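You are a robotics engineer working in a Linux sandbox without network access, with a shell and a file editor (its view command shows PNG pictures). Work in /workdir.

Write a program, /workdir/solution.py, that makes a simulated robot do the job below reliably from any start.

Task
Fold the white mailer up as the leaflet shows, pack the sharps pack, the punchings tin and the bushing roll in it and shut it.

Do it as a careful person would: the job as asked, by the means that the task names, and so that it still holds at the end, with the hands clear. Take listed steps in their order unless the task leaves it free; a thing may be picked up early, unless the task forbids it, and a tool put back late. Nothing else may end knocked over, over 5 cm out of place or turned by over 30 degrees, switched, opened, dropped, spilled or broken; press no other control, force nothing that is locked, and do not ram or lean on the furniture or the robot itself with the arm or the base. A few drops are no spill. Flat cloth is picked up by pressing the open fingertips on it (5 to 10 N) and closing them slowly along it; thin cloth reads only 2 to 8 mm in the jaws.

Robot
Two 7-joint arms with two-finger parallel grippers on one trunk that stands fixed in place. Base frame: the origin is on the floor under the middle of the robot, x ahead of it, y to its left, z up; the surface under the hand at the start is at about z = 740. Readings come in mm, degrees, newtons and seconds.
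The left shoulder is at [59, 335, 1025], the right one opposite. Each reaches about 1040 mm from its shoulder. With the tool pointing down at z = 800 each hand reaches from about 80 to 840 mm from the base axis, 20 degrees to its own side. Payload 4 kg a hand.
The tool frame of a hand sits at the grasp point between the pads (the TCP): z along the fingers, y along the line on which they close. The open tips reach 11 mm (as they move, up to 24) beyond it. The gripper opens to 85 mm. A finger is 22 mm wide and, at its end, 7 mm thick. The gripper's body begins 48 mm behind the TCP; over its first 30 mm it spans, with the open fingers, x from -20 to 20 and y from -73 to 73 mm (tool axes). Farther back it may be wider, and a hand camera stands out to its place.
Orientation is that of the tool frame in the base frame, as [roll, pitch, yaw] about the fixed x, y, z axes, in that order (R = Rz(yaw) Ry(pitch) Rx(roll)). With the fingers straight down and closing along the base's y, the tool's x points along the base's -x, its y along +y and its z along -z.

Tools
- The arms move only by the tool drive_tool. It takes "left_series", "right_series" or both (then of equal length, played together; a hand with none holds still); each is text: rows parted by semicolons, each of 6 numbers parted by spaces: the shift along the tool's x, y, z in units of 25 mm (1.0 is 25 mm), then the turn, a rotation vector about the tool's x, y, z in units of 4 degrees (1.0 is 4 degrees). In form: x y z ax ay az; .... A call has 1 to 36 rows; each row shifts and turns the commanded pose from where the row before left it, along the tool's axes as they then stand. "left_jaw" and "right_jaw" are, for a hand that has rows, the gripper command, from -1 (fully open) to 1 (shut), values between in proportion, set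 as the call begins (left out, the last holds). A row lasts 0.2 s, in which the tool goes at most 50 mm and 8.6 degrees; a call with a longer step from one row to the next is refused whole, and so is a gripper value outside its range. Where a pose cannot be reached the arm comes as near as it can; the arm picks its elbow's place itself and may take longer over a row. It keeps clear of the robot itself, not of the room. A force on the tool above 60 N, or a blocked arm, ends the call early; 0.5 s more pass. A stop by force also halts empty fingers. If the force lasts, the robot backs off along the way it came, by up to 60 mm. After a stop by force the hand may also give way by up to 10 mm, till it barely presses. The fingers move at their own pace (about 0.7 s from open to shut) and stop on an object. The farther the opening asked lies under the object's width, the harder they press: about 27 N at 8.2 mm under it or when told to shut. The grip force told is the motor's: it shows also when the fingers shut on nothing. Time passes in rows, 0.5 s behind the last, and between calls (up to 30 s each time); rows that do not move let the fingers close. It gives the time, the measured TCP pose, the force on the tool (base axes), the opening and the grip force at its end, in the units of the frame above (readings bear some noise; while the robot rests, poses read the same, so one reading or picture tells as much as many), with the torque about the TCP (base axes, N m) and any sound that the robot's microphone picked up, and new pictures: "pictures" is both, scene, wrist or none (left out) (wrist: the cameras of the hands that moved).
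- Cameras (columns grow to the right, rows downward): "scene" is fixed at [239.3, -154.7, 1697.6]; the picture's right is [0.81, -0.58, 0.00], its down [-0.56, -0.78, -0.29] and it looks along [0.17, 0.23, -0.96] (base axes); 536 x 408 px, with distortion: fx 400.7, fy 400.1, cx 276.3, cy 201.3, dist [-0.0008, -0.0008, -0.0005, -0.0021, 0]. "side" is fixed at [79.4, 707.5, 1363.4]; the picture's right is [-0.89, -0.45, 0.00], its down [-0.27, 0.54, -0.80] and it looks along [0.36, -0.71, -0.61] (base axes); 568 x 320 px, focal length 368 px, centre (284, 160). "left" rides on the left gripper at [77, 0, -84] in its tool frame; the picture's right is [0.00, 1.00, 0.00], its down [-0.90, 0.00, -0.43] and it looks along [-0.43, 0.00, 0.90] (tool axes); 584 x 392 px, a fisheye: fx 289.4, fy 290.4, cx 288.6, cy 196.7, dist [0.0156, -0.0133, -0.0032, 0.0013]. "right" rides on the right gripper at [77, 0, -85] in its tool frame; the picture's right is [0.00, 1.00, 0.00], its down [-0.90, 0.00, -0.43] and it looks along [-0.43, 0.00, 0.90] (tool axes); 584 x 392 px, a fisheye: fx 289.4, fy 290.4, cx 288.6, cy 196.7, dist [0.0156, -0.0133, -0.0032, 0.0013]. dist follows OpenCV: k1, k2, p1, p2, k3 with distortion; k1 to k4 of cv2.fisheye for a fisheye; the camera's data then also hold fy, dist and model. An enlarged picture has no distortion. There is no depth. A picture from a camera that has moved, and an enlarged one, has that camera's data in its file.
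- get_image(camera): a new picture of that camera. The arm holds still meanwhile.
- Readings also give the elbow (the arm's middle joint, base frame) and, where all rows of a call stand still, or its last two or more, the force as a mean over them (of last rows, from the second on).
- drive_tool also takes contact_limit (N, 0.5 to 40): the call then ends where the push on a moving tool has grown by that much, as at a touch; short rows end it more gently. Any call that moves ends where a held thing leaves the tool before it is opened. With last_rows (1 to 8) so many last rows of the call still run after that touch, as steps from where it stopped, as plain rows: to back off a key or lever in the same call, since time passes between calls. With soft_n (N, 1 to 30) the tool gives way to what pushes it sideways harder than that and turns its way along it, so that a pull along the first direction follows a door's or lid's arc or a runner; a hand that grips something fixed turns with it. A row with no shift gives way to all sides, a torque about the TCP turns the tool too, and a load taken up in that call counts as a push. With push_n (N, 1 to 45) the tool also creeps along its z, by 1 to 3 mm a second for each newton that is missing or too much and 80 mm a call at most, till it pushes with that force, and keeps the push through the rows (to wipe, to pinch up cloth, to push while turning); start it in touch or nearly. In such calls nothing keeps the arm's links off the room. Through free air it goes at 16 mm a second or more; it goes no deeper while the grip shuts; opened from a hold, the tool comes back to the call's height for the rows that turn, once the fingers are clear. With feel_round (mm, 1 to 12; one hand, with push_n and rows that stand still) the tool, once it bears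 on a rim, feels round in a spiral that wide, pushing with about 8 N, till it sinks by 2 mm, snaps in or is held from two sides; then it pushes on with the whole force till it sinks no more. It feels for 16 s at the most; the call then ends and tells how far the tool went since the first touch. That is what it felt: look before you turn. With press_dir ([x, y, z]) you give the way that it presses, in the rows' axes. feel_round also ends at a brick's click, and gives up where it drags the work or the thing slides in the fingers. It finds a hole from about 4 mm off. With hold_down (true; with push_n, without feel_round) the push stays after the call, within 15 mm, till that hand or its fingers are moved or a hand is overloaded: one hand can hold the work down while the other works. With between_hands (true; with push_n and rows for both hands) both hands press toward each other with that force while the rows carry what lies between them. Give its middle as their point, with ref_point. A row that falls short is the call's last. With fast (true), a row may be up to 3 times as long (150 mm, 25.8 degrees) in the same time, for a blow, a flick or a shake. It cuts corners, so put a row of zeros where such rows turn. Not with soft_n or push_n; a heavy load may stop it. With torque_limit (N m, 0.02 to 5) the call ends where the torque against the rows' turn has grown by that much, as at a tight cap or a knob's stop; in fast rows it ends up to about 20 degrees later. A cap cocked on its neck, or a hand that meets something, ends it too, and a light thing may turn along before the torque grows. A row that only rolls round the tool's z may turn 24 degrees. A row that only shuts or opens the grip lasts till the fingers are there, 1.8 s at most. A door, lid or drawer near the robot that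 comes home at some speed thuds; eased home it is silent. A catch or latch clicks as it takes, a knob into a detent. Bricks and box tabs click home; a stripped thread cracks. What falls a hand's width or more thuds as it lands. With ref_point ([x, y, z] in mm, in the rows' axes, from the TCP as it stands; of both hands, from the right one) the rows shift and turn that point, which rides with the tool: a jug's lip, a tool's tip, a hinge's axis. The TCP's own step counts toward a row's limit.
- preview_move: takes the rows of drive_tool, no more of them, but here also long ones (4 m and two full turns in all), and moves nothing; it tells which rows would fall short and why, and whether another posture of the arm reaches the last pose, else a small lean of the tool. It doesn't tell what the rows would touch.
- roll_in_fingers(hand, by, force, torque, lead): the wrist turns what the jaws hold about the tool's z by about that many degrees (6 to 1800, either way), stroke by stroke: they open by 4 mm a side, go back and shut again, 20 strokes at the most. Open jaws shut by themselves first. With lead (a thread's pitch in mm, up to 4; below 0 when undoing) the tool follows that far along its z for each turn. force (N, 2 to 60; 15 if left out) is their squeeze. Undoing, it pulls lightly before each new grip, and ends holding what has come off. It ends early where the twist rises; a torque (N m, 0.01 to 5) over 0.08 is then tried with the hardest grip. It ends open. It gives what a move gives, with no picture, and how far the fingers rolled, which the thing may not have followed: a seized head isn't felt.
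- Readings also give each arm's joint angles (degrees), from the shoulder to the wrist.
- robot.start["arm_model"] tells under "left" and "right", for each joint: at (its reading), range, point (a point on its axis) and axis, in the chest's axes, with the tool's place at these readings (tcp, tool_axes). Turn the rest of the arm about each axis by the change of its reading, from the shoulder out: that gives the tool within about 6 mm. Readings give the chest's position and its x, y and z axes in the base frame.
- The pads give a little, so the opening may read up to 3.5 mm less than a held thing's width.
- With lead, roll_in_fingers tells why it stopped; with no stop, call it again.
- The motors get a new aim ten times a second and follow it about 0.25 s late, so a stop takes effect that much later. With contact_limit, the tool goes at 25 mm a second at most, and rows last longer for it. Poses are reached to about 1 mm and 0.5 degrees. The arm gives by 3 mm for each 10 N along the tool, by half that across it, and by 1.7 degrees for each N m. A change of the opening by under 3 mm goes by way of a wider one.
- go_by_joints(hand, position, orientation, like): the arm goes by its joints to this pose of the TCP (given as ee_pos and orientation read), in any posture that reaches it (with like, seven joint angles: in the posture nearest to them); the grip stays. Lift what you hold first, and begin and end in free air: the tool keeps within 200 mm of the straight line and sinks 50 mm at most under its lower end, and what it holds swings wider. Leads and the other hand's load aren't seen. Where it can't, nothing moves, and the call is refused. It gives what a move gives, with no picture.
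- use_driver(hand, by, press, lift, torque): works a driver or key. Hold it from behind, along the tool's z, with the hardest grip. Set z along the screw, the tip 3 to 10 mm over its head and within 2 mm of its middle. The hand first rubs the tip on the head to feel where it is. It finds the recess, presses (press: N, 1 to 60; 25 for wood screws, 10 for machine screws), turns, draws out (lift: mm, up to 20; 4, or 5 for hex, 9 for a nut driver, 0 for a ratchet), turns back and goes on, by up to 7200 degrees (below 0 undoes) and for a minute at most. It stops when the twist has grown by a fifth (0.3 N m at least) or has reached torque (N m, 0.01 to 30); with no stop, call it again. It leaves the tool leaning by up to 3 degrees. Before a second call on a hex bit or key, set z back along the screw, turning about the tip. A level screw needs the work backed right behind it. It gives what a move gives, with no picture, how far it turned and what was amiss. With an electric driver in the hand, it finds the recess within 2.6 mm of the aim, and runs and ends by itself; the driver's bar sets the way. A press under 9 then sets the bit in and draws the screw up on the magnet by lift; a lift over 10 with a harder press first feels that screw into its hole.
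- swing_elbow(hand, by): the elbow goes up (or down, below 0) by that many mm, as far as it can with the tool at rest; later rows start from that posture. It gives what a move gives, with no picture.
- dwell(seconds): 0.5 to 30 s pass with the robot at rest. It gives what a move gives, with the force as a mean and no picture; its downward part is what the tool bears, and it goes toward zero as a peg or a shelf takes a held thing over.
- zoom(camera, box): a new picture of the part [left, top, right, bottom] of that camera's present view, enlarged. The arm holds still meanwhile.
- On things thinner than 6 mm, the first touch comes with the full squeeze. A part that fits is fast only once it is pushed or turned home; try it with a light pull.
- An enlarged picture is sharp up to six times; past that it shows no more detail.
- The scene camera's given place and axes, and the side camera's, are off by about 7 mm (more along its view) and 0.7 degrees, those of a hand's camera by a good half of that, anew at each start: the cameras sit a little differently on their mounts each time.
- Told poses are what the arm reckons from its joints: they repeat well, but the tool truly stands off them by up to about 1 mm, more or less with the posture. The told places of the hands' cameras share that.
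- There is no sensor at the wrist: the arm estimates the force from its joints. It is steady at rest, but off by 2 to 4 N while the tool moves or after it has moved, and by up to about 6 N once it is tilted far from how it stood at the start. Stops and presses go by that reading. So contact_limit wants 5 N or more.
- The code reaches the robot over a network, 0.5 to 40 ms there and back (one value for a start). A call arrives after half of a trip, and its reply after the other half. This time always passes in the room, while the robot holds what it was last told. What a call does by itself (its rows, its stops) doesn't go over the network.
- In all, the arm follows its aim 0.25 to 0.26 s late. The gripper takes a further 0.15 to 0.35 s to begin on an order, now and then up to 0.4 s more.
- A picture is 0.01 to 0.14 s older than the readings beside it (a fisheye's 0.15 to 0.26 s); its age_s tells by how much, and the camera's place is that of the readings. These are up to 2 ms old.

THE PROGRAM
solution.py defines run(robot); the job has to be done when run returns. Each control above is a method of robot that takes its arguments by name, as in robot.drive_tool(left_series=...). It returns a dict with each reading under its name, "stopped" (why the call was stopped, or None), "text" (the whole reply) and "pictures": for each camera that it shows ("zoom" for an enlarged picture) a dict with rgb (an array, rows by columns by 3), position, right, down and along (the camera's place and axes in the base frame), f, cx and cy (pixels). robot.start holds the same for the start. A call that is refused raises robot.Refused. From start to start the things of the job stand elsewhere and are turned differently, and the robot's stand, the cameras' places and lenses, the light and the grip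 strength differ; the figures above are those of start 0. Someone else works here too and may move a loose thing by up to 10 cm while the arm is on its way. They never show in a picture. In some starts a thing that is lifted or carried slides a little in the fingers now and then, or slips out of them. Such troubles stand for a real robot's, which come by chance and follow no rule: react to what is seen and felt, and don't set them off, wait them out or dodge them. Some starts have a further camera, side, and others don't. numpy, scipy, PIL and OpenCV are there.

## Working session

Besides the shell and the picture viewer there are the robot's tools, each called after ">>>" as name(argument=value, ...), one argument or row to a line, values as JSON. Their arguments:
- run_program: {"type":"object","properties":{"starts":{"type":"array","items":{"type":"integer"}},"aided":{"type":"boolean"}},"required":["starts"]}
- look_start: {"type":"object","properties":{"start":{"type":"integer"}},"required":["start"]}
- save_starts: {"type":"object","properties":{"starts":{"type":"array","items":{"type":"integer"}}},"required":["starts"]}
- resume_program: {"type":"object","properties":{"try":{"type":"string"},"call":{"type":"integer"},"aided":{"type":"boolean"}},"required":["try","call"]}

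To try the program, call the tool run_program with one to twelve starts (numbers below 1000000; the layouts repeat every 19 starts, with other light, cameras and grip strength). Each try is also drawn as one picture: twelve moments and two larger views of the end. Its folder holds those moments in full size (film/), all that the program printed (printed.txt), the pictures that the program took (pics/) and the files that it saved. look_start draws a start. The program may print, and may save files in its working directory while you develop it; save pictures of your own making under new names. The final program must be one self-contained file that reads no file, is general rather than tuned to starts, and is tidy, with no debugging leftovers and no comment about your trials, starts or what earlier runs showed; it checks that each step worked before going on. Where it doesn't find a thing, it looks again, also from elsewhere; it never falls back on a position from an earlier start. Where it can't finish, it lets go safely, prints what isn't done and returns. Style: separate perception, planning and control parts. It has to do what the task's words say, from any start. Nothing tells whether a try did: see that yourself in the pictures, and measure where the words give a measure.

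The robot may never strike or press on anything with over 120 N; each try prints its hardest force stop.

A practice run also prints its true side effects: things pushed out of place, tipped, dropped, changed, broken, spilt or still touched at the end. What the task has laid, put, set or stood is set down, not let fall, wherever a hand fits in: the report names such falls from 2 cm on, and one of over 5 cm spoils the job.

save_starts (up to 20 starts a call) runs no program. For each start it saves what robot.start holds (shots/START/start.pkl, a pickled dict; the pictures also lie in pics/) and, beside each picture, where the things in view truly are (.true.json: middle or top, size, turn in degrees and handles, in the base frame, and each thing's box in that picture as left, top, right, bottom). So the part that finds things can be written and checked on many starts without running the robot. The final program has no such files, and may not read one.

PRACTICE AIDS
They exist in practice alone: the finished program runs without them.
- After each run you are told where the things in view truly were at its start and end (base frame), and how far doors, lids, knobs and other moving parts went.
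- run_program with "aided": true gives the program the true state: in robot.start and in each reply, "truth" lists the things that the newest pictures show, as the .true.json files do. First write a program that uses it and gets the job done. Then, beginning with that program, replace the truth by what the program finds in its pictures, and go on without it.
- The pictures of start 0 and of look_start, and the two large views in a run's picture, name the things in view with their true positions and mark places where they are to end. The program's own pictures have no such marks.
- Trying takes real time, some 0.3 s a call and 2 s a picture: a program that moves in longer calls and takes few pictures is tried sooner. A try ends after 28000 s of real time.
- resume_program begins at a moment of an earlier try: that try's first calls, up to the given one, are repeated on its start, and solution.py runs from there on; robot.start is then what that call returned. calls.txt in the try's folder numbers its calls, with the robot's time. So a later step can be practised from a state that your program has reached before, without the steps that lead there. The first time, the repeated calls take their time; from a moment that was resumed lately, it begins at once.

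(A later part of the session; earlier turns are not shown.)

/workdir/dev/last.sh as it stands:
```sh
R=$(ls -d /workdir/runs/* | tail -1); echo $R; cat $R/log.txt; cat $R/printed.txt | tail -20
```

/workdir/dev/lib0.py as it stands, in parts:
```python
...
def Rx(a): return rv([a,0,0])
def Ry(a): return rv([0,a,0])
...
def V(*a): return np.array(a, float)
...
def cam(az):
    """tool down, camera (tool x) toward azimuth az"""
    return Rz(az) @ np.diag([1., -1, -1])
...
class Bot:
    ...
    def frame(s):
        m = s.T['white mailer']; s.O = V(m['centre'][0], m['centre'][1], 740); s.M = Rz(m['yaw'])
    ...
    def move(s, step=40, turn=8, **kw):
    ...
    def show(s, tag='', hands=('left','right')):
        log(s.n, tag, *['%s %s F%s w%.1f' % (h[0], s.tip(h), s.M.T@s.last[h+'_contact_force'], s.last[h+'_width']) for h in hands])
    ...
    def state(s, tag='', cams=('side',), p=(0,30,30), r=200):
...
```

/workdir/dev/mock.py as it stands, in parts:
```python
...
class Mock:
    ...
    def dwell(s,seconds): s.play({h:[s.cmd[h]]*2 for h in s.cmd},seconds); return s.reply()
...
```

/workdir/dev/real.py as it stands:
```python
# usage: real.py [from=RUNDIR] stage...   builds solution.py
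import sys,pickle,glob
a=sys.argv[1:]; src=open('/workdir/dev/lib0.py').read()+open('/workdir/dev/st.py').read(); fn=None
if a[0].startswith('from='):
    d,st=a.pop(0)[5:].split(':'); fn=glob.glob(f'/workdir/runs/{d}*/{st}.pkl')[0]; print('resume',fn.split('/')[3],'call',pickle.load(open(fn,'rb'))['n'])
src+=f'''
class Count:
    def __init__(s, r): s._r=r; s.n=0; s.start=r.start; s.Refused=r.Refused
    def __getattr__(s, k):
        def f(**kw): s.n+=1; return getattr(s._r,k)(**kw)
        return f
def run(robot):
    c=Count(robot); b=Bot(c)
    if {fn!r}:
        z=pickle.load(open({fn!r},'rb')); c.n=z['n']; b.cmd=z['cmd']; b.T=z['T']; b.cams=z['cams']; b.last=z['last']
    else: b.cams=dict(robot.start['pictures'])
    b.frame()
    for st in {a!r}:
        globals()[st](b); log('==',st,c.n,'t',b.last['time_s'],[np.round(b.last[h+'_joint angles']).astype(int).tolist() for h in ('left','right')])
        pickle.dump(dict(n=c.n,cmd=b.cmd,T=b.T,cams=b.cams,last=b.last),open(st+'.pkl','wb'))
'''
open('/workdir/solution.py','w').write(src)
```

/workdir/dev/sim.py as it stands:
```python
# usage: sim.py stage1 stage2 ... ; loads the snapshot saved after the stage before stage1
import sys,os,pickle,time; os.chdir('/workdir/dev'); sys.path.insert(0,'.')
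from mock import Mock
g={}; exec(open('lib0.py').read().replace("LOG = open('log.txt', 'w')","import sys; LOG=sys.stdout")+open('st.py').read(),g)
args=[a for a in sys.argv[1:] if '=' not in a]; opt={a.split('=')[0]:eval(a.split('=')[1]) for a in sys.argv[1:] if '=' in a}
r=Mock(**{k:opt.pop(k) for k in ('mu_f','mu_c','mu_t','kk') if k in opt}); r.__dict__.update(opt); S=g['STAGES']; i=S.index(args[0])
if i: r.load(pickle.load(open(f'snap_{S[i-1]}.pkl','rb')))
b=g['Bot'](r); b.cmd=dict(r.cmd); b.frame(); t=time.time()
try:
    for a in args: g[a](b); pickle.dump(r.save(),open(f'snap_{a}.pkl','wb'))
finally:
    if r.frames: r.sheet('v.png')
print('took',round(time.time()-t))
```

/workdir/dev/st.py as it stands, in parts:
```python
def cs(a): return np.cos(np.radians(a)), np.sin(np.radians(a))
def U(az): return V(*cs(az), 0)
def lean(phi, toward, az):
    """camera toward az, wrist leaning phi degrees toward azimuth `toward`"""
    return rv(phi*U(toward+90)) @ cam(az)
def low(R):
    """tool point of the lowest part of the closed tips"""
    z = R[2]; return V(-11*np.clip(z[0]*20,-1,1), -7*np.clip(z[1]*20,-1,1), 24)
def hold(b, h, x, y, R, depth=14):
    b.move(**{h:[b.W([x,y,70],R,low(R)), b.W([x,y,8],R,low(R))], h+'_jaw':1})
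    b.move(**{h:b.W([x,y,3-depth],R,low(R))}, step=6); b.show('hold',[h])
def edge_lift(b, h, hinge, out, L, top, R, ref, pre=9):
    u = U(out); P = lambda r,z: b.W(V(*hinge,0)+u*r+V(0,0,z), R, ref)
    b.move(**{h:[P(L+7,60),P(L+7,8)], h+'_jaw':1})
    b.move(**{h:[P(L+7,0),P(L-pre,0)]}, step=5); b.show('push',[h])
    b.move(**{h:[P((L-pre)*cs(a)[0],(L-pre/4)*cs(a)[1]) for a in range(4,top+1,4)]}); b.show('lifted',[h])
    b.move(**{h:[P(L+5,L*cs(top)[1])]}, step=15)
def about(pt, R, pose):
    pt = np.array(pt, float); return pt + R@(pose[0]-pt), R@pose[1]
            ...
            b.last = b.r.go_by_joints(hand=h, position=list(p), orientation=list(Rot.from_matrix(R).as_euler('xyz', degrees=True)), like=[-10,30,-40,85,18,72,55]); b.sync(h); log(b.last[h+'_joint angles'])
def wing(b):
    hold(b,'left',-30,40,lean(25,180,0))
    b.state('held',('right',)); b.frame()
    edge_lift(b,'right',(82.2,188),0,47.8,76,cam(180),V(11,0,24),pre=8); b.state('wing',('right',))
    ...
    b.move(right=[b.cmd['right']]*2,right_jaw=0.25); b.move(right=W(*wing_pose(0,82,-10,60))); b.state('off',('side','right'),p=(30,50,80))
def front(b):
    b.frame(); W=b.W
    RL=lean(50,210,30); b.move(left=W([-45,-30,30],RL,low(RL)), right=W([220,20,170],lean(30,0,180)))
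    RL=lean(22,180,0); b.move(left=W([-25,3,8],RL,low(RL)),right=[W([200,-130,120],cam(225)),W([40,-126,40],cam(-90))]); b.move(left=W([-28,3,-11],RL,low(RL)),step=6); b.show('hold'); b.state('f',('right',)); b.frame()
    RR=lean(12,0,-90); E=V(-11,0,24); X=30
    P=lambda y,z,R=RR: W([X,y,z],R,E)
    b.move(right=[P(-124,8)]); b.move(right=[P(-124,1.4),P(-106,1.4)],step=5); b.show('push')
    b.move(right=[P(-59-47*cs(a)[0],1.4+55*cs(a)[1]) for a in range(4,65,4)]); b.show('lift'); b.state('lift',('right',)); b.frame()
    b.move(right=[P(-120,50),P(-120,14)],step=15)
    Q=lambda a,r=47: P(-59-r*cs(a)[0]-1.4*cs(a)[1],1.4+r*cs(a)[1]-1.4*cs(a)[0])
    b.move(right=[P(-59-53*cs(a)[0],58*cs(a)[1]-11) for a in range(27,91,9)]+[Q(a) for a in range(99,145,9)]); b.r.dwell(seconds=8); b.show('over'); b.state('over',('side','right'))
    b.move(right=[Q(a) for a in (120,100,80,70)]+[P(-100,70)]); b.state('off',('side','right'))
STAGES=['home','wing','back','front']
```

View /workdir/dev/blank.png

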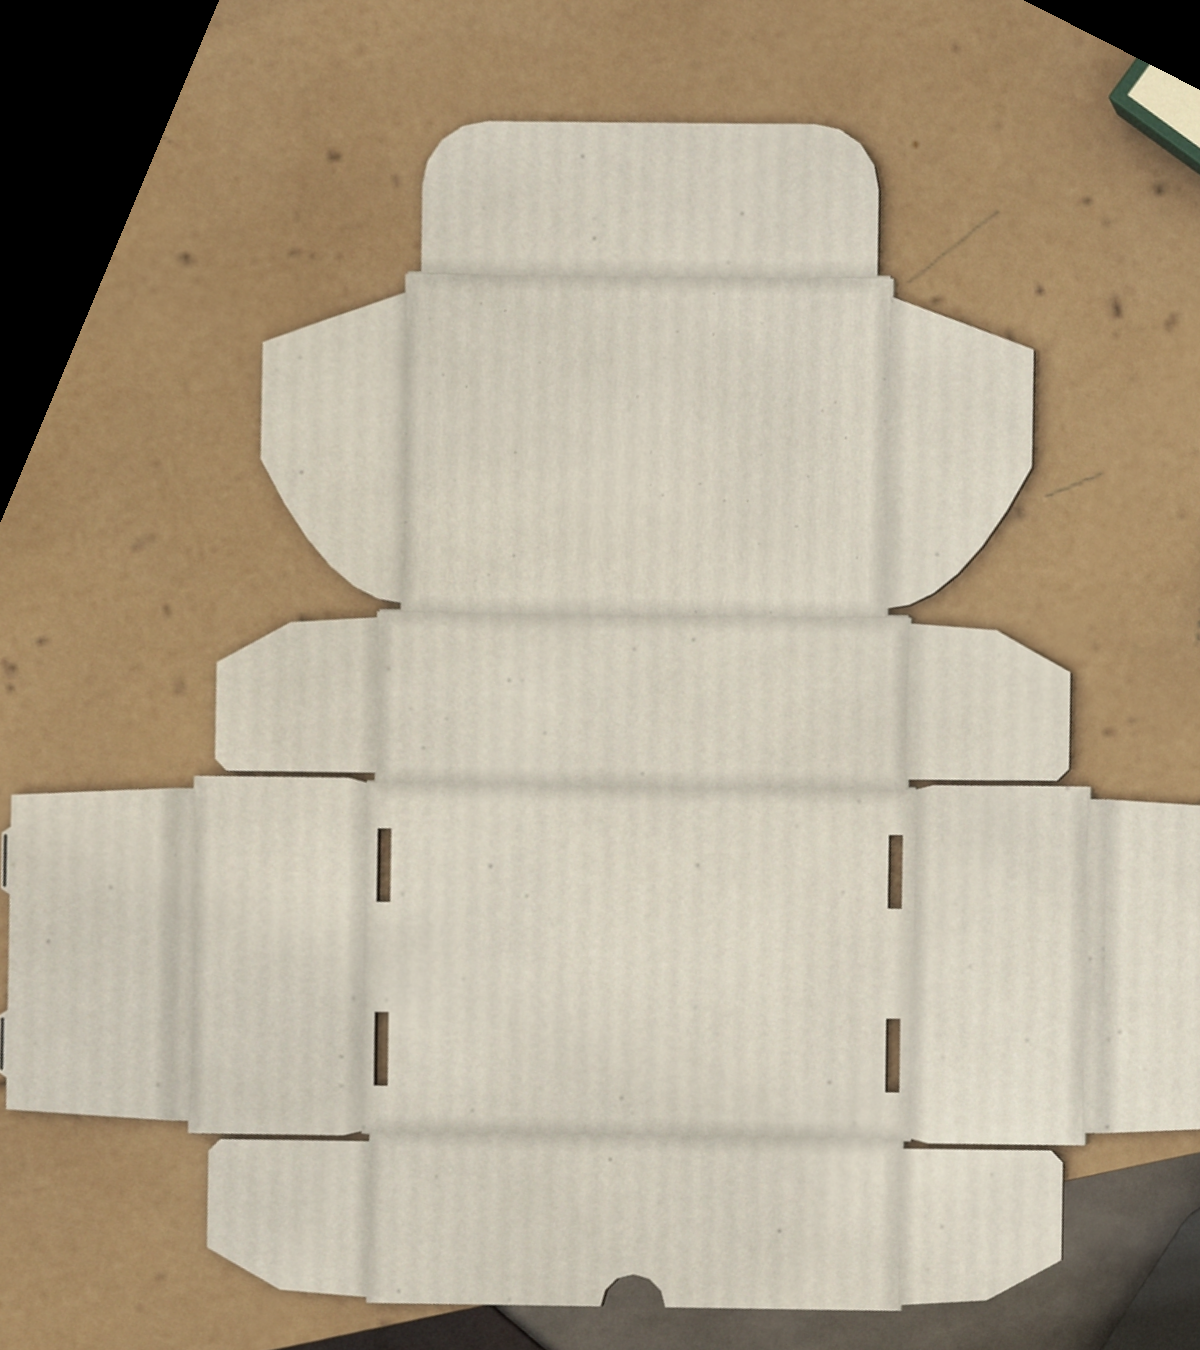

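View /workdir/dev/leaf.png

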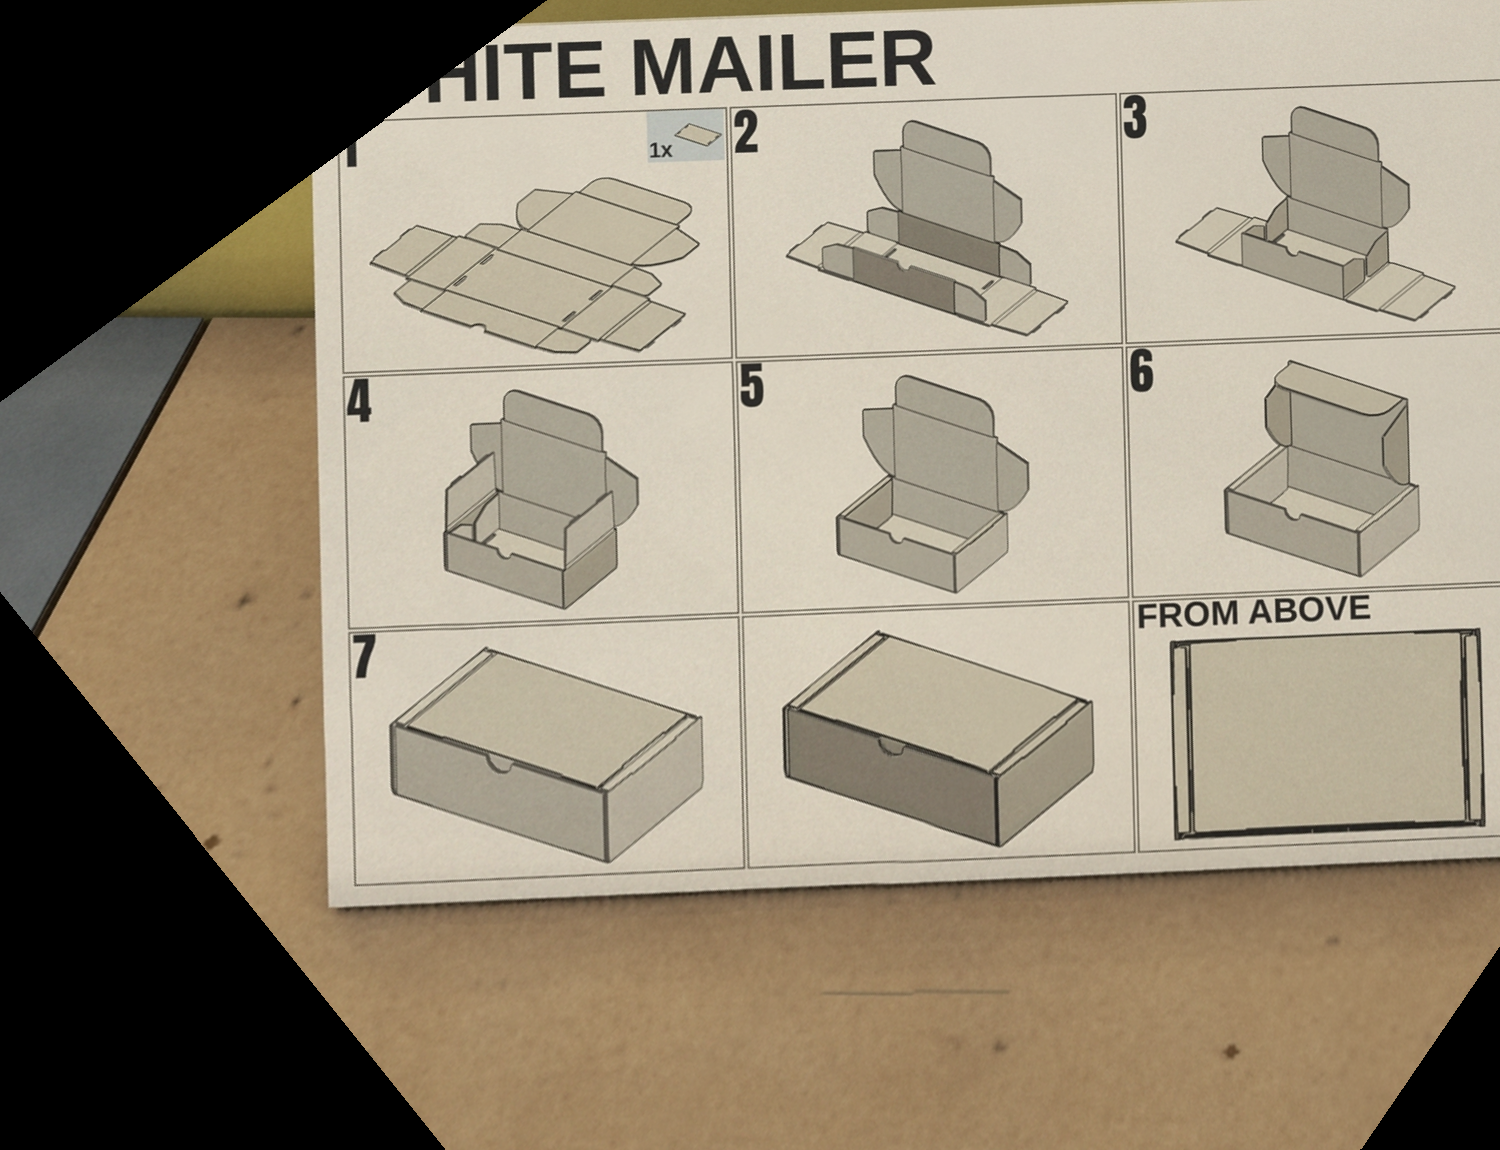

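```bash
cd /workdir && python - <<'E'
s=open('dev/st.py').read()
i=s.index('def wing(b)')
s=s[:i]+'''def front(b):
    W=b.W; RL=lean(35,120,90); RR=lean(0,0,270); E=V(-11,0,24); X=35
    b.move(left=W([-60,40,120],lean(20,120,60)),right=W([120,-100,120],cam(240)),left_jaw=1,right_jaw=1)
    hold(b,'left',-10,8,RL)
    P=lambda y,z,R=RR: W([X,y,z],R,E)
    b.move(right=P(-124,40)); b.state('f',('right',)); b.frame()
    b.move(right=[P(-124,8)]); b.move(right=[P(-124,0),P(-106,0)],step=5); b.show('push')
    b.move(right=[P(-59-47*cs(a)[0],55*cs(a)[1]) for a in range(4,65,4)]); b.show('lift'); b.state('lift',('right',)); b.frame()
    b.move(right=[P(-120,50),P(-120,14)],step=15)
    Q=lambda a,r=47: P(-59-r*cs(a)[0]-1.4*cs(a)[1],1.4+r*cs(a)[1]-1.4*cs(a)[0])
    b.move(right=[P(-59-53*cs(a)[0],58*cs(a)[1]-11) for a in range(27,91,9)]+[Q(a) for a in range(99,150,7)]); b.r.dwell(seconds=8); b.show('over'); b.state('over',('side','right'))
    b.move(right=[Q(a) for a in (120,100,80,70)]+[P(-100,70)]); b.state('off',('side','right'))
def rev(b):
    W=b.W; RR=cam(270); E=V(11,0,24); X=45
    Q=lambda a,r=50: W([X,-59-r*cs(a)[0]+1.4*cs(a)[1],1.4+r*cs(a)[1]+1.4*cs(a)[0]],RR,E)
    b.move(right=[Q(95,70),Q(95)])
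    for a in (70,60,50,35,15):
        b.move(right=[Q(t) for t in range(90,a-1,-5)]); b.show('rev',['right']); b.state('rev',('right',))
        b.move(right=[Q(t) for t in range(a,96,10)]); b.state('rest',('right',))
def wing(b):
    W=b.W; RL=lean(35,120,90)
    b.move(left=[W([-10,8,40],RL),W([-35,150,70],lean(25,180,90))],right=[W([140,-60,120],cam(240)),W([160,188,80],cam(180))])
    hold(b,'left',-35,185,lean(25,180,90))
    b.state('held',('right',)); b.frame()
    edge_lift(b,'right',(82.2,188),0,47.8,76,cam(180),V(11,0,24),pre=8); b.state('wing',('right',))
def wing_pose(w, back=0, lid=0, off=0, beta=30):
    u = U(beta); R = np.column_stack([U(beta+90), V(0,0,-1), -u])
    P = (V(100,165,1.4)+u*off, R)
    P = about((82.2,0,1.4), Ry(-w), P); P = about((0,117,1.4), Rx(lid), P)
    return about((0,59,1.4), Rx(back), P)
def back(b):
    b.frame(); W=b.W
    RL=lean(10,-90,-80)
    b.move(left=[W([-35,185,60],lean(25,180,90)),W([-60,80,90],cam(0)),W([-20,-24,80],RL)],right=W([190,220,90],cam(180)))
    hold(b,'left',-20,-24,RL)
    b.move(right=W(*wing_pose(48,off=45)),right_jaw=0.25); b.state('before',('right',)); b.frame()
    b.move(right=W(*wing_pose(48,off=4)),step=15); b.show('in',['right'])
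    b.move(right=[b.cmd['right']]*3,right_jaw=1); b.show('pinch',['right']); b.state('pinch',p=(80,170,30),r=120)
    K=lambda t: W(*wing_pose(np.interp(t,[0,20,90],[48,45,0]),t,np.interp(t,[90,146],[0,-50]),4))
    b.move(right=[K(t) for t in range(6,91,6)]); b.show('90'); b.state('90',('side','right'),p=(30,50,80))
    b.move(right=[K(t) for t in range(96,147,5)]); b.r.dwell(seconds=8); b.show('146'); b.state('146',('side','right'),p=(30,50,80))
    b.move(right=[W(*wing_pose(0,t,np.interp(t,[82,138],[-22,-43]),4)) for t in range(138,80,-8)])
    b.move(right=[b.cmd['right']]*2,right_jaw=0.25); b.move(right=W(*wing_pose(0,82,-22,60))); b.state('off',('side','right'),p=(30,50,80))
STAGES=['home','front','wing','back']
'''
open('dev/st.py','w').write(s)
E
python dev/sim.py home front wing back "centre=(30,60,80)" "views=((-60,30),(0,3))"
```

```text
3 hold l [-4.  -1.4  9.9] F[-4.9  8.3 32.5] w-1.3
4 # f t10 [418.9, 99.4, 741.4] -89.9 0 
6 push l [-3.6 -1.6  9.9] F[-3.2  6.  31.2] w-1.3 r [  35.6 -128.2    0.1] F[  0.7 -14.4   0.2] w-1.2
7 lift l [-2.9 -2.4  9.9] F[-2.1  4.4 30.3] w-1.3 r [ 35.6 -95.9  51.5] F[ 0.7 -6.9  6.1] w-1.2
7 # lift t16 [417.5, 98.5, 741.4] -89.7 0 F=66
9 over l [-3.3 -2.   9.9] F[-1.1  2.6 29.4] w-1.3 r [ 35.2 -37.3  31.5] F[ 0.2 -8.3 12.2] w-1.2
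9 # over t29 [416.2, 97.1, 741.4] -89.4 0 F=140 LFe=-4 RFe=-4
10 # off t31 [416.0, 97.1, 741.4] -89.4 0 F=82
13 hold l [-28.4 185.    5.3] F[-8.2  0.  35.9] w-1.3
13 # held t36 [418.8, 99.1, 741.4] -89.7 0 F=82
15 push r [141.7 188.    0.1] F[11.2 -0.   0.3] w-1.2
16 lifted r [107.  188.   47.6] F[ 5.4 -0.   9.4] w-1.2
17 # wing t44 [418.8, 98.2, 741.4] -90.0 0 F=82 Rw=36
20 hold l [-17.8 -12.5   4.6] F[ 0.1 -3.3 40.1] w-1.3
21 # before t55 [419.3, 98.2, 741.4] -90.0 0 F=82 Rw=36
22 in r [ 96.3 166.9  19. ] F[0.8 0.7 3.5] w31.8
23 pinch r [ 96.7 166.9  17.4] F[0.6 0.1 0.4] w2.7
23 # pinch t57 [419.5, 98.2, 741.4] -90.0 0 F=82 Rw=48
24 90 l [-17.8 -12.1   4.6] F[ 0.1 -2.2 39.8] w-1.3 r [103.7  62.3 109.3] F[ 0.5  4.1 -0.1] w2.7
24 # 90 t61 [419.7, 98.2, 741.4] -90.1 0 F=82 B=87 lid=4
   !! None ['body touch left/lid']
25 146 l [-18.2 -13.3   4.9] F[-0.5 -5.8 40.8] w-1.3 r [102.8  20.   99.3] F[ 8.3 17.5 25.5] w2.6
25 # 146 t71 [414.1, 102.4, 741.4] -90.0 0 F=82 B=130 lid=-38 Rw=3
   !! None ['body touch left/lid']
28 # off t75 [416.1, 101.2, 741.4] -90.6 0 F=82 B=73 lid=-25 Rw=15
took 21
```

View /workdir/dev/v.png

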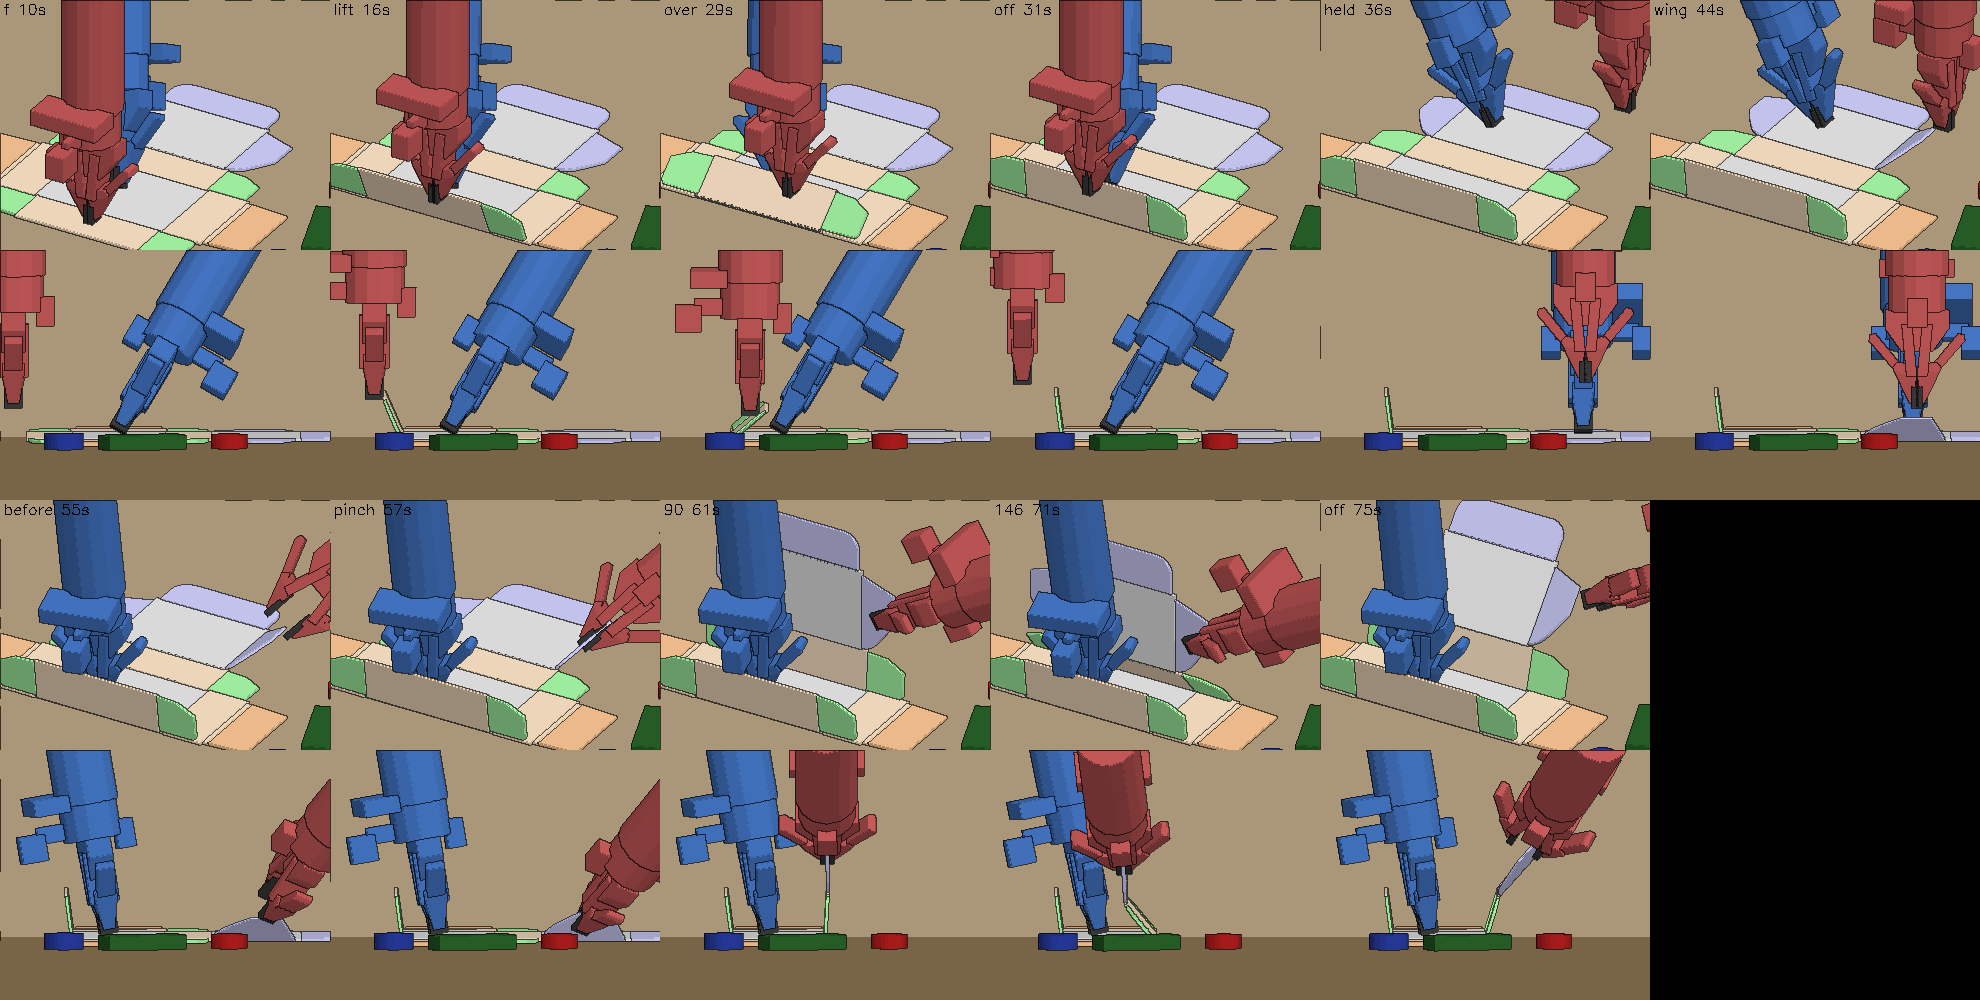

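```bash
cd /workdir && python - <<'E'
s=open('dev/st.py').read()
s=s.replace('''def hold(b, h, x, y, R, depth=14):''','''def give(R, F):
    z = R[:,2]; F = np.array(F, float); return (F@z)*z/3 + (F-(F@z)*z)/1.25
def hold(b, h, x, y, R, force=35):''').replace("b.W([x,y,3-depth],R,low(R))","b.W(V(x,y,2.8)+give(R,[0,0,-force]),R,low(R))")
s=s.replace("RL=lean(10,-90,-80)","RL=lean(17,-90,-85)").replace("hold(b,'left',-20,-24,RL)","hold(b,'left',-10,-32,RL)").replace("[90,146],[0,-50]","[90,146],[0,-54]")
open('dev/st.py','w').write(s)
E
python dev/sim.py back | tail -5; python dev/real.py home front rev
```

```text
7 # 90 t61 [419.0, 98.2, 741.4] -90.0 0 F=82 B=86 lid=4
8 146 l [ -7.6 -22.5   5.9] F[-0.1 -0.9 35.2] w-1.3 r [103.5  13.1  89.6] F[4.3 4.8 9.9] w2.6
8 # 146 t71 [418.8, 99.5, 741.4] -90.0 0 F=82 B=138 lid=-46 LBe=-3 RBe=-3
11 # off t75 [418.8, 99.3, 741.4] -90.1 0 F=82 B=80 lid=-33 Rw=15
took 8
```

>>> run_program(
  starts=[1],
  aided=true,
)

```text
start 1: the program ran to its end; ended at 63 s after 40 calls; force stops 0; side effects: spares mailer is still touched; picture: runs/013_start1/film.png
truly, at the start (base frame, mm): white mailer middle [436.0, 151.0, 741.0], turned -84.0 degrees; sharps pack middle [722.0, -103.0, 748.0], turned 150.0 degrees; white mailer inside top [440.0, 151.0, 743.0], turned -84.0 degrees; punchings tin middle [446.0, -136.0, 749.0], turned -146.0 degrees; bushing roll middle [598.0, -12.0, 748.0], turned -139.0 degrees; white mailer left back ear middle [509.0, 275.0, 741.0], turned to 0.0 degrees (shut 90.0, open 0.0); white mailer back wall middle [523.0, 160.0, 741.0], turned to -0.0 degrees (shut 90.0, open 0.0); white mailer left outer wall middle [422.0, 273.0, 741.0], turned to -0.0 degrees (shut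 90.0, open 0.0); white mailer left lid wing middle [599.0, 272.0, 741.0], turned to 0.0 degrees (shut 90.0, open 0.0); white mailer left wall top middle [419.0, 305.0, 741.0], turned to 0.0 degrees (shut 90.0, open 0.0); white mailer lid middle [609.0, 170.0, 741.0], turned to -0.0 degrees (shut 90.0, open 0.0); white mailer left inner wall middle [416.0, 336.0, 741.0], turned to 0.0 degrees (shut 90.0, open 0.0); care kit case middle [517.0, -295.0, 754.0], turned -90.0 degrees; white mailer left front ear middle [337.0, 257.0, 741.0], turned to -0.0 degrees (shut 90.0, open 0.0); white mailer front wall middle [348.0, 141.0, 741.0], turned to 0.0 degrees (shut 90.0, open 0.0); white mailer right back ear middle [534.0, 45.0, 741.0], turned to 0.0 degrees (shut 90.0, open 0.0)
truly, at the end (base frame, mm): white mailer middle [441.0, 152.0, 741.0], turned -83.0 degrees; sharps pack middle [722.0, -103.0, 748.0], turned 150.0 degrees; white mailer inside top [445.0, 152.0, 743.0], turned -83.0 degrees; punchings tin middle [446.0, -136.0, 749.0], turned -146.0 degrees; bushing roll middle [598.0, -12.0, 748.0], turned -139.0 degrees; white mailer back wall middle [529.0, 162.0, 742.0], turned to 0.1 degrees (shut 90.0, open 0.0); white mailer front wall middle [354.0, 142.0, 741.0], turned to 0.0 degrees (shut 90.0, open 0.0); white mailer right front ear middle [369.0, 27.0, 742.0], turned to 0.3 degrees (shut 90.0, open 0.0); white mailer left outer wall middle [427.0, 274.0, 742.0], turned to 0.5 degrees (shut 90.0, open 0.0); white mailer right outer wall middle [455.0, 30.0, 742.0], turned to 0.2 degrees (shut 90.0, open 0.0); white mailer left back ear middle [514.0, 277.0, 742.0], turned to 0.2 degrees (shut 90.0, open 0.0); white mailer right wall top middle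 [459.0, -2.0, 742.0], turned to -0.0 degrees (shut 90.0, open 0.0); white mailer left wall top middle [423.0, 306.0, 742.0], turned to -0.0 degrees (shut 90.0, open 0.0); white mailer left front ear middle [342.0, 257.0, 742.0], turned to 0.0 degrees (shut 90.0, open 0.0); white mailer right back ear middle [541.0, 47.0, 742.0], turned to 0.2 degrees (shut 90.0, open 0.0); white mailer lid middle [615.0, 172.0, 742.0], turned to -0.1 degrees (shut 90.0, open 0.0)
truly, parts that move: white mailer left back ear turns from 90 (shut) to 0 (open) degrees: 0 at the start, 0 to 0.2 on the way, 0.2 at the end; white mailer back wall turns from 90 (shut) to 0 (open) degrees: -0 at the start, -0 to 0.1 on the way, 0.1 at the end; white mailer left outer wall turns from 90 (shut) to 0 (open) degrees: -0 at the start, -0 to 0.5 on the way, 0.5 at the end; white mailer left lid wing turns from 90 (shut) to 0 (open) degrees: 0 at the start, 0 to 0 on the way, 0 at the end; white mailer left wall top turns from 90 (shut) to 0 (open) degrees: 0 at the start, 0 to 0 on the way, -0 at the end; white mailer lid turns from 90 (shut) to 0 (open) degrees: -0 at the start, -0.1 to -0 on the way, -0.1 at the end; white mailer left inner wall turns from 90 (shut) to 0 (open) degrees: 0 at the start, 0 to 0 on the way, 0 at the end; white mailer left front ear turns from 90 (shut) to 0 (open) degrees: -0 at the start, -0 to -0 on the way, 0 at the end
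```

```bash
cd /workdir && sh dev/last.sh
```

```text
/workdir/runs/013_start1
[-31.4, 19.9, -38.6, 106.4, 14.3, 58.7, 77.0]
[14.2, 32.5, -37.9, 88.0, 21.4, 66.7, 34.0]
== home 2 t 10.8 [[-31, 20, -39, 106, 14, 59, 77], [14, 32, -38, 88, 21, 67, 34]]
3 hold l [-5.3  0.7  8. ] F[ -1.  -10.9  35.1] w0.0
5 # f  [436.0, 151.0, 741.0] -84.0 0 
7 push l [-5.9  5.9  8. ] F[-1.2 -4.3 31.7] w0.0 r [  34.7 -122.9    0.3] F[ 0.4 -8.  -1.2] w0.0
8 lift l [-5.9  6.   7.9] F[-1.6 -5.  33.5] w0.0 r [ 35.  -91.1  50.3] F[-1.  -1.5 -1.8] w0.0
9 # lift  [441.0, 152.0, 741.0] -83.0 0 
11 over l [-5.4  1.1  7.9] F[-1.8 -5.2 34. ] w0.0 r [ 34.8 -31.6  27.8] F[-1.3 -0.7 -0.2] w0.0
13 # over  [441.0, 152.0, 741.0] -83.0 0 
16 # off  [441.0, 152.0, 741.0] -83.0 0 
== front 19 t 40.2 [[-3, 57, -16, 86, -12, 65, -7], [29, 53, -53, 88, 46, 63, 94]]
18 rev r [ 45.1 -63.4  49.5] F[-1.   1.9 -0.7] w0.0
19 # rev  [441.0, 152.0, 741.0] -83.0 0 
21 # rest  [441.0, 152.0, 741.0] -83.0 0 
22 rev r [ 44.8 -72.3  45.7] F[-0.7  1.8  0.7] w0.0
23 # rev  [441.0, 152.0, 741.0] -83.0 0 
25 # rest  [441.0, 152.0, 741.0] -83.0 0 
26 rev r [ 44.8 -79.8  40.8] F[-1.1  0.9  0.2] w0.0
27 # rev  [441.0, 152.0, 741.0] -83.0 0 
29 # rest  [441.0, 152.0, 741.0] -83.0 0 
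30 rev r [ 44.8 -88.2  31.2] F[0.  1.1 0.6] w0.0
31 # rev  [441.0, 152.0, 741.0] -83.0 0 
33 # rest  [441.0, 152.0, 741.0] -83.0 0 
34 rev r [ 44.2 -96.2  15.6] F[0.1 1.  1.1] w0.0
35 # rev  [441.0, 152.0, 741.0] -83.0 0 
37 # rest  [441.0, 152.0, 741.0] -83.0 0 
== rev 40 t 62.6 [[-3, 57, -16, 86, -12, 65, -7], [26, 58, -52, 80, 47, 65, 102]]
```

```bash
cd /workdir && cat dev/e1.py; for r in 012_start1 012_start4 012_start7; do cat runs/$r/log.txt; done; head -30 runs/007*/log.txt runs/008*/log.txt; ls runs/013_start1/pics | head
```

```text
def run(robot):
    import time
    log(time.time())
    b = Bot(robot); b.frame(); W = b.W
    c = robot.start['pictures']['scene']; b.cams = dict(robot.start['pictures'])
    out=[]
    b.O=V(400,0,1000); b.M=Rz(-90)
    b.move(right=W([400,0,0],cam(-90)),left=W([-200,0,0],cam(0)),left_jaw=1)
    for R,j in ((Ry(-90)@cam(0),1),(Ry(-90)@cam(0),-1),(Ry(-90)@cam(90),1)):
        b.move(left=W([100,0,0],Rx(5)@R,V(0,0,0)),left_jaw=j); b.move(left=[b.cmd['left']]*3)
        out.append((b.zoom('scene',(0,20,0),190)['pictures']['zoom'],b.pose('left'))); log(b.last['left_joint angles'])
    for j in (-.5,0,.5,.8): b.move(left=[b.cmd['left']]*4,left_jaw=j); log(j,b.last['left_width'])
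    pickle.dump(out,open('z.pkl','wb'))
    log(time.time())
1798026269.1600537
[22.6, 47.3, 4.5, 123.3, -109.7, 89.9, 174.7]
[22.6, 47.3, 4.5, 123.3, -109.7, 89.9, 174.7]
[14.9, 47.5, -6.3, 123.3, -108.3, 82.4, 87.5]
-0.5 64.1
0 42.9
0.5 20.9
0.8 8.1
1798026285.7568574
1798026270.4794304
[-25.4, 100.9, -92.6, 121.9, -46.8, -10.0, 150.2]
[-25.4, 100.9, -92.6, 121.9, -46.8, -10.0, 150.2]
[-23.6, 110.4, -102.1, 122.0, -66.9, -21.1, 84.4]
-0.5 64.4
0 42.4
0.5 21.2
0.8 8.8
1798026288.0124624
1798026270.790641
[22.2, 47.1, 3.8, 123.4, -109.6, 89.1, 174.8]
[22.2, 47.0, 3.8, 123.4, -109.6, 89.1, 174.8]
[14.3, 47.9, -7.0, 123.2, -108.1, 82.3, 88.0]
-0.5 63.5
0 42.5
0.5 21.7
0.8 9.3
1798026289.7091491
==> runs/007_start10/log.txt <==
1 above l [24.9 -2.2 48.6] F[-1.3  0.1  3.1] w85.1 r [  24.8 -136.3   58.9] F[-1.  -0.3 -0.4] w0.0
2 r10 l [24.5 -2.2  2. ] F[-0.6 -1.3  5.3] w85.1 r [  25.3 -135.8    0.4] F[0.4 0.2 1.2] w0.0
3 hold l [25.7 -1.4 -3.6] F[-3.9 -5.  19.3] w85.5 r [  25.2 -135.8    0.8] F[1.3 0.9 1. ] w0.0
4 y-126.0 l [25.8 -1.4 -3.6] F[-4.2 -4.9 19.4] w85.5 r [  24.9 -126.7    0.3] F[ 0.1 -0.6 -0.8] w0.0
5 y-121.0 l [26.3 -0.  -3.6] F[-2.  -1.6 17.7] w85.5 r [  25.1 -125.1    0.3] F[ 1.8 -4.5  1.3] w0.0
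6 5 l [26.3 -0.  -3.7] F[-2.  -1.4 18.2] w85.5 r [  25.1 -125.     3.2] F[ 1.2 -4.4  0.1] w0.0
7 # 5  [484.0, 26.0, 741.0] -81.0 0 F=3 B=0 lid=-0 LFe=0 LBe=0 RFe=0 RBe=0 Lo=0 Ro=0 Rt=-0 Ri=-0
8 15 l [26.5  0.4 -3.7] F[-1.4 -1.  17.7] w85.5 r [  24.9 -119.6   13.4] F[-1.  -0.  -1.8] w0.0
9 # 15  [485.0, 26.0, 741.0] -81.0 0 F=0 B=0 lid=-0 LFe=0 LBe=0 RFe=0 RBe=0 Lo=0 Ro=0 Rt=-0 Ri=-0
10 30 l [26.5  0.4 -3.7] F[-1.3 -1.  17.9] w85.5 r [  25.1 -114.4   26.5] F[0.1 0.3 0.2] w0.0
11 # 30  [485.0, 26.0, 741.0] -81.0 0 F=0 B=0 lid=-0 LFe=0 LBe=0 RFe=0 RBe=0 Lo=0 Ro=0 Rt=-0 Ri=-0

==> runs/008_start10/log.txt <==
1 above l [24.9 -2.2 48.6] F[-1.3  0.1  3.1] w85.1 r [  24.8 -136.3   58.9] F[-1.  -0.3 -0.4] w0.0
2 r10 l [24.5 -2.2  2. ] F[-0.6 -1.3  5.3] w85.1 r [  25.3 -135.8    0.4] F[0.4 0.2 1.2] w0.0
3 hold l [25.8 -1.4 -3.8] F[-6.2 -5.3 29.5] w85.5 r [  25.2 -135.8    0.8] F[1.7 1.  0.7] w0.0
4 y-126.0 l [25.9 -1.4 -3.8] F[-6.4 -5.2 29.3] w85.5 r [  24.9 -126.8    0.3] F[-0.8  0.8  1.1] w0.0
5 y-120.0 l [26.3 -0.7 -3.7] F[-4.9 -3.9 28.3] w85.5 r [  25.6 -125.7    0.4] F[ 0.6 -6.8  4.7] w0.0
6 y-114.0 l [27.6  2.5 -4.3] F[-2.1  0.8 25.7] w86.1 r [  25.7 -122.3    0.5] F[  2.6 -11.9   5.3] w0.0
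7 5 l [27.5  2.7 -4.3] F[-2.4  0.7 26. ] w86.1 r [  25.9 -122.2    1.5] F[  0.6 -10.7   0.6] w0.0
8 # 5  [487.0, 26.0, 741.0] -81.0 0 F=1 B=0 lid=-0 LFe=0 LBe=0 RFe=0 RBe=0 Lo=0 Ro=0 Rt=-0 Ri=-0
9 8 l [27.4  2.7 -4.4] F[-2.4  0.7 26.1] w86.1 r [  26.  -121.9    4.2] F[ 0.  -9.9 -0.3] w0.0
10 # 8  [487.0, 26.0, 741.0] -81.0 0 F=4 B=0 lid=-0 LFe=0 LBe=0 RFe=0 RBe=0 Lo=0 Ro=0 Rt=-0 Ri=-0
11 11 l [27.5  2.8 -4.4] F[-2.5  0.6 26. ] w86.1 r [  25.8 -121.6    6.3] F[ -0.8 -10.1  -1.1] w0.0
12 # 11  [487.0, 26.0, 741.0] -81.0 0 F=6 B=0 lid=-0 LFe=0 LBe=0 RFe=0 RBe=0 Lo=0 Ro=0 Rt=-0 Ri=-0
13 15 l [27.4  3.1 -4.4] F[-2.5  1.3 26.1] w86.1 r [  25.6 -121.1    9. ] F[ 1.  -9.4 -1.2] w0.0
14 # 15  [488.0, 26.0, 741.0] -81.0 0 F=8 B=0 lid=-0 LFe=0 LBe=0 RFe=0 RBe=0 Lo=0 Ro=0 Rt=-0 Ri=-0
15 30 l [27.3  3.7 -4.2] F[-2.3  2.8 25.7] w86.1 r [  25.9 -117.6   19.8] F[ 2.7 -9.6 -1. ] w0.0
16 # 30  [489.0, 26.0, 741.0] -81.0 0 F=19 B=0 lid=-0 LFe=0 LBe=0 RFe=0 RBe=0 Lo=0 Ro=0 Rt=-0 Ri=-0
17 90 l [27.3  4.1 -4.4] F[-1.9  2.4 25.7] w86.5 r [ 25.6 -72.7  29.6] F[-2.  -0.3  0.6] w0.0
19 # 90  [490.0, 26.0, 741.0] -81.0 0 F=4 B=0 lid=-0 LFe=0 LBe=0 RFe=0 RBe=0 Lo=0 Ro=1 Rt=-0 Ri=-0
20 off l [27.3  4.1 -4.4] F[-2.   2.5 25.9] w86.5 r [  24.6 -135.7   29.4] F[ 1.1 -0.3 -0.5] w0.0
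22 # off  [490.0, 26.0, 741.0] -81.0 0 F=4 B=0 lid=-0 LFe=0 LBe=0 RFe=0 RBe=0 Lo=0 Ro=1 Rt=-0 Ri=-0
24 # off10  [490.0, 26.0, 741.0] -81.0 0 F=4 B=0 lid=-0 LFe=0 LBe=0 RFe=0 RBe=0 Lo=0 Ro=1 Rt=-0 Ri=-0
25 120 l [27.3  3.9 -4.4] F[-2.2  1.8 25.6] w86.5 r [ 24.6 -51.   40.2] F[-0.9 -1.5  0.2] w0.0
27 # 120  [490.0, 26.0, 741.0] -81.0 0 F=4 B=0 lid=-0 LFe=0 LBe=0 RFe=0 RBe=0 Lo=0 Ro=1 Rt=-0 Ri=-0
28 off l [27.3  3.9 -4.4] F[-2.3  1.7 25.4] w86.5 r [  24.8 -135.2   30.1] F[-1.   1.6  2.2] w0.0
30 # off  [490.0, 26.0, 741.0] -81.0 0 F=4 B=0 lid=-0 LFe=0 LBe=0 RFe=0 RBe=0 Lo=0 Ro=1 Rt=-0 Ri=-0
31 150 l [27.4  3.7 -4.4] F[-2.1  1.9 25.1] w86.5 r [ 25.  -33.1  24.7] F[0.3 0.8 2.7] w0.0
33 # 150  [490.0, 26.0, 741.0] -81.0 0 F=4 B=0 lid=-0 LFe=0 LBe=0 RFe=0 RBe=0 Lo=0 Ro=1 Rt=-0 Ri=-0
34 off l [27.4  3.7 -4.4] F[-2.1  1.3 26. ] w86.5 r [  25.1 -135.9   46.1] F[0.8 0.9 0.7] w0.0
36 # off  [490.0, 26.0, 741.0] -81.0 0 F=4 B=0 lid=-0 LFe=0 LBe=0 RFe=0 RBe=0 Lo=0 Ro=1 Rt=-0 Ri=-0
38 # off20  [489.0, 26.0, 741.0] -81.0 0 F=4 B=0 lid=-0 LFe=0 LBe=0 RFe=0 RBe=0 Lo=0 Ro=1 Rt=-0 Ri=-0
000_left.json
000_left.png
000_right.json
000_right.png
000_scene.json
000_scene.png
000_side.json
000_side.png
009_right.json
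009_right.png
```

View /workdir/runs/013_start1/film.png

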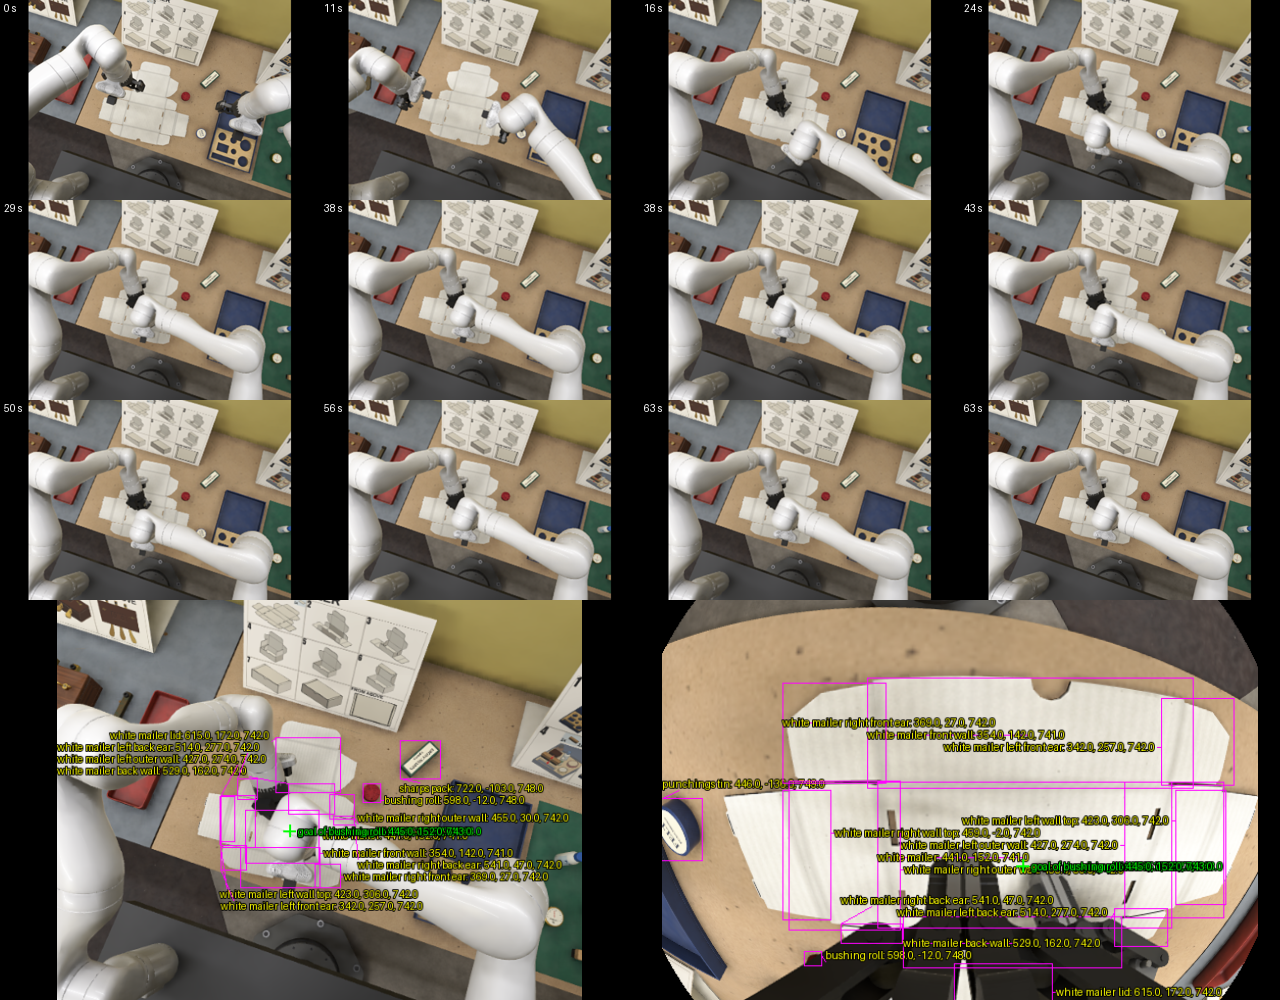

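```bash
cd /workdir && cat >> dev/st.py <<'E'
def x1(b):
    W=b.W; RL=lean(25,120,90); RR=cam(270); E=V(-11,0,24); X=25
    b.move(left=W([-60,40,120],lean(20,120,60)),right=W([120,-100,120],cam(240)),left_jaw=1,right_jaw=1)
    P=lambda y,z,R=RR: W([X,y,z],R,E)
    b.move(left=W([0,15,12],RL,low(RL)),right=P(-126,10)); b.show('free')
    b.move(left=W([0,15,6],RL,low(RL))); b.show('free')
    for z in (0,-5,-10,-14): b.move(left=W([0,15,z],RL,low(RL))); b.show('z%d'%z)
    for y in (11,7): b.move(left=W([0,y,-14],RL,low(RL))); b.show('y%d'%y)
    b.state('f',('right',))
    for pre,z0,step in ((4,0,4),(6,0,4),(8,0,4),(8,0,1),(8,-2,4),(10,0,4),(12,0,4),(12,1.2,4),(15,0,4),(19,0,12)):
        b.move(right=[P(-123,z0)],step=6); b.move(right=[P(-117+pre,z0)],step=6); b.show('push %s'%((pre,z0,step),))
        b.move(right=[P(-116+pre,11)],step=step); b.show('lift'); b.state('lift',('right',))
        b.move(right=[P(-123,11)])
E
python dev/real.py from=013:home x1
```

```text
resume 013_start1 call 2
```

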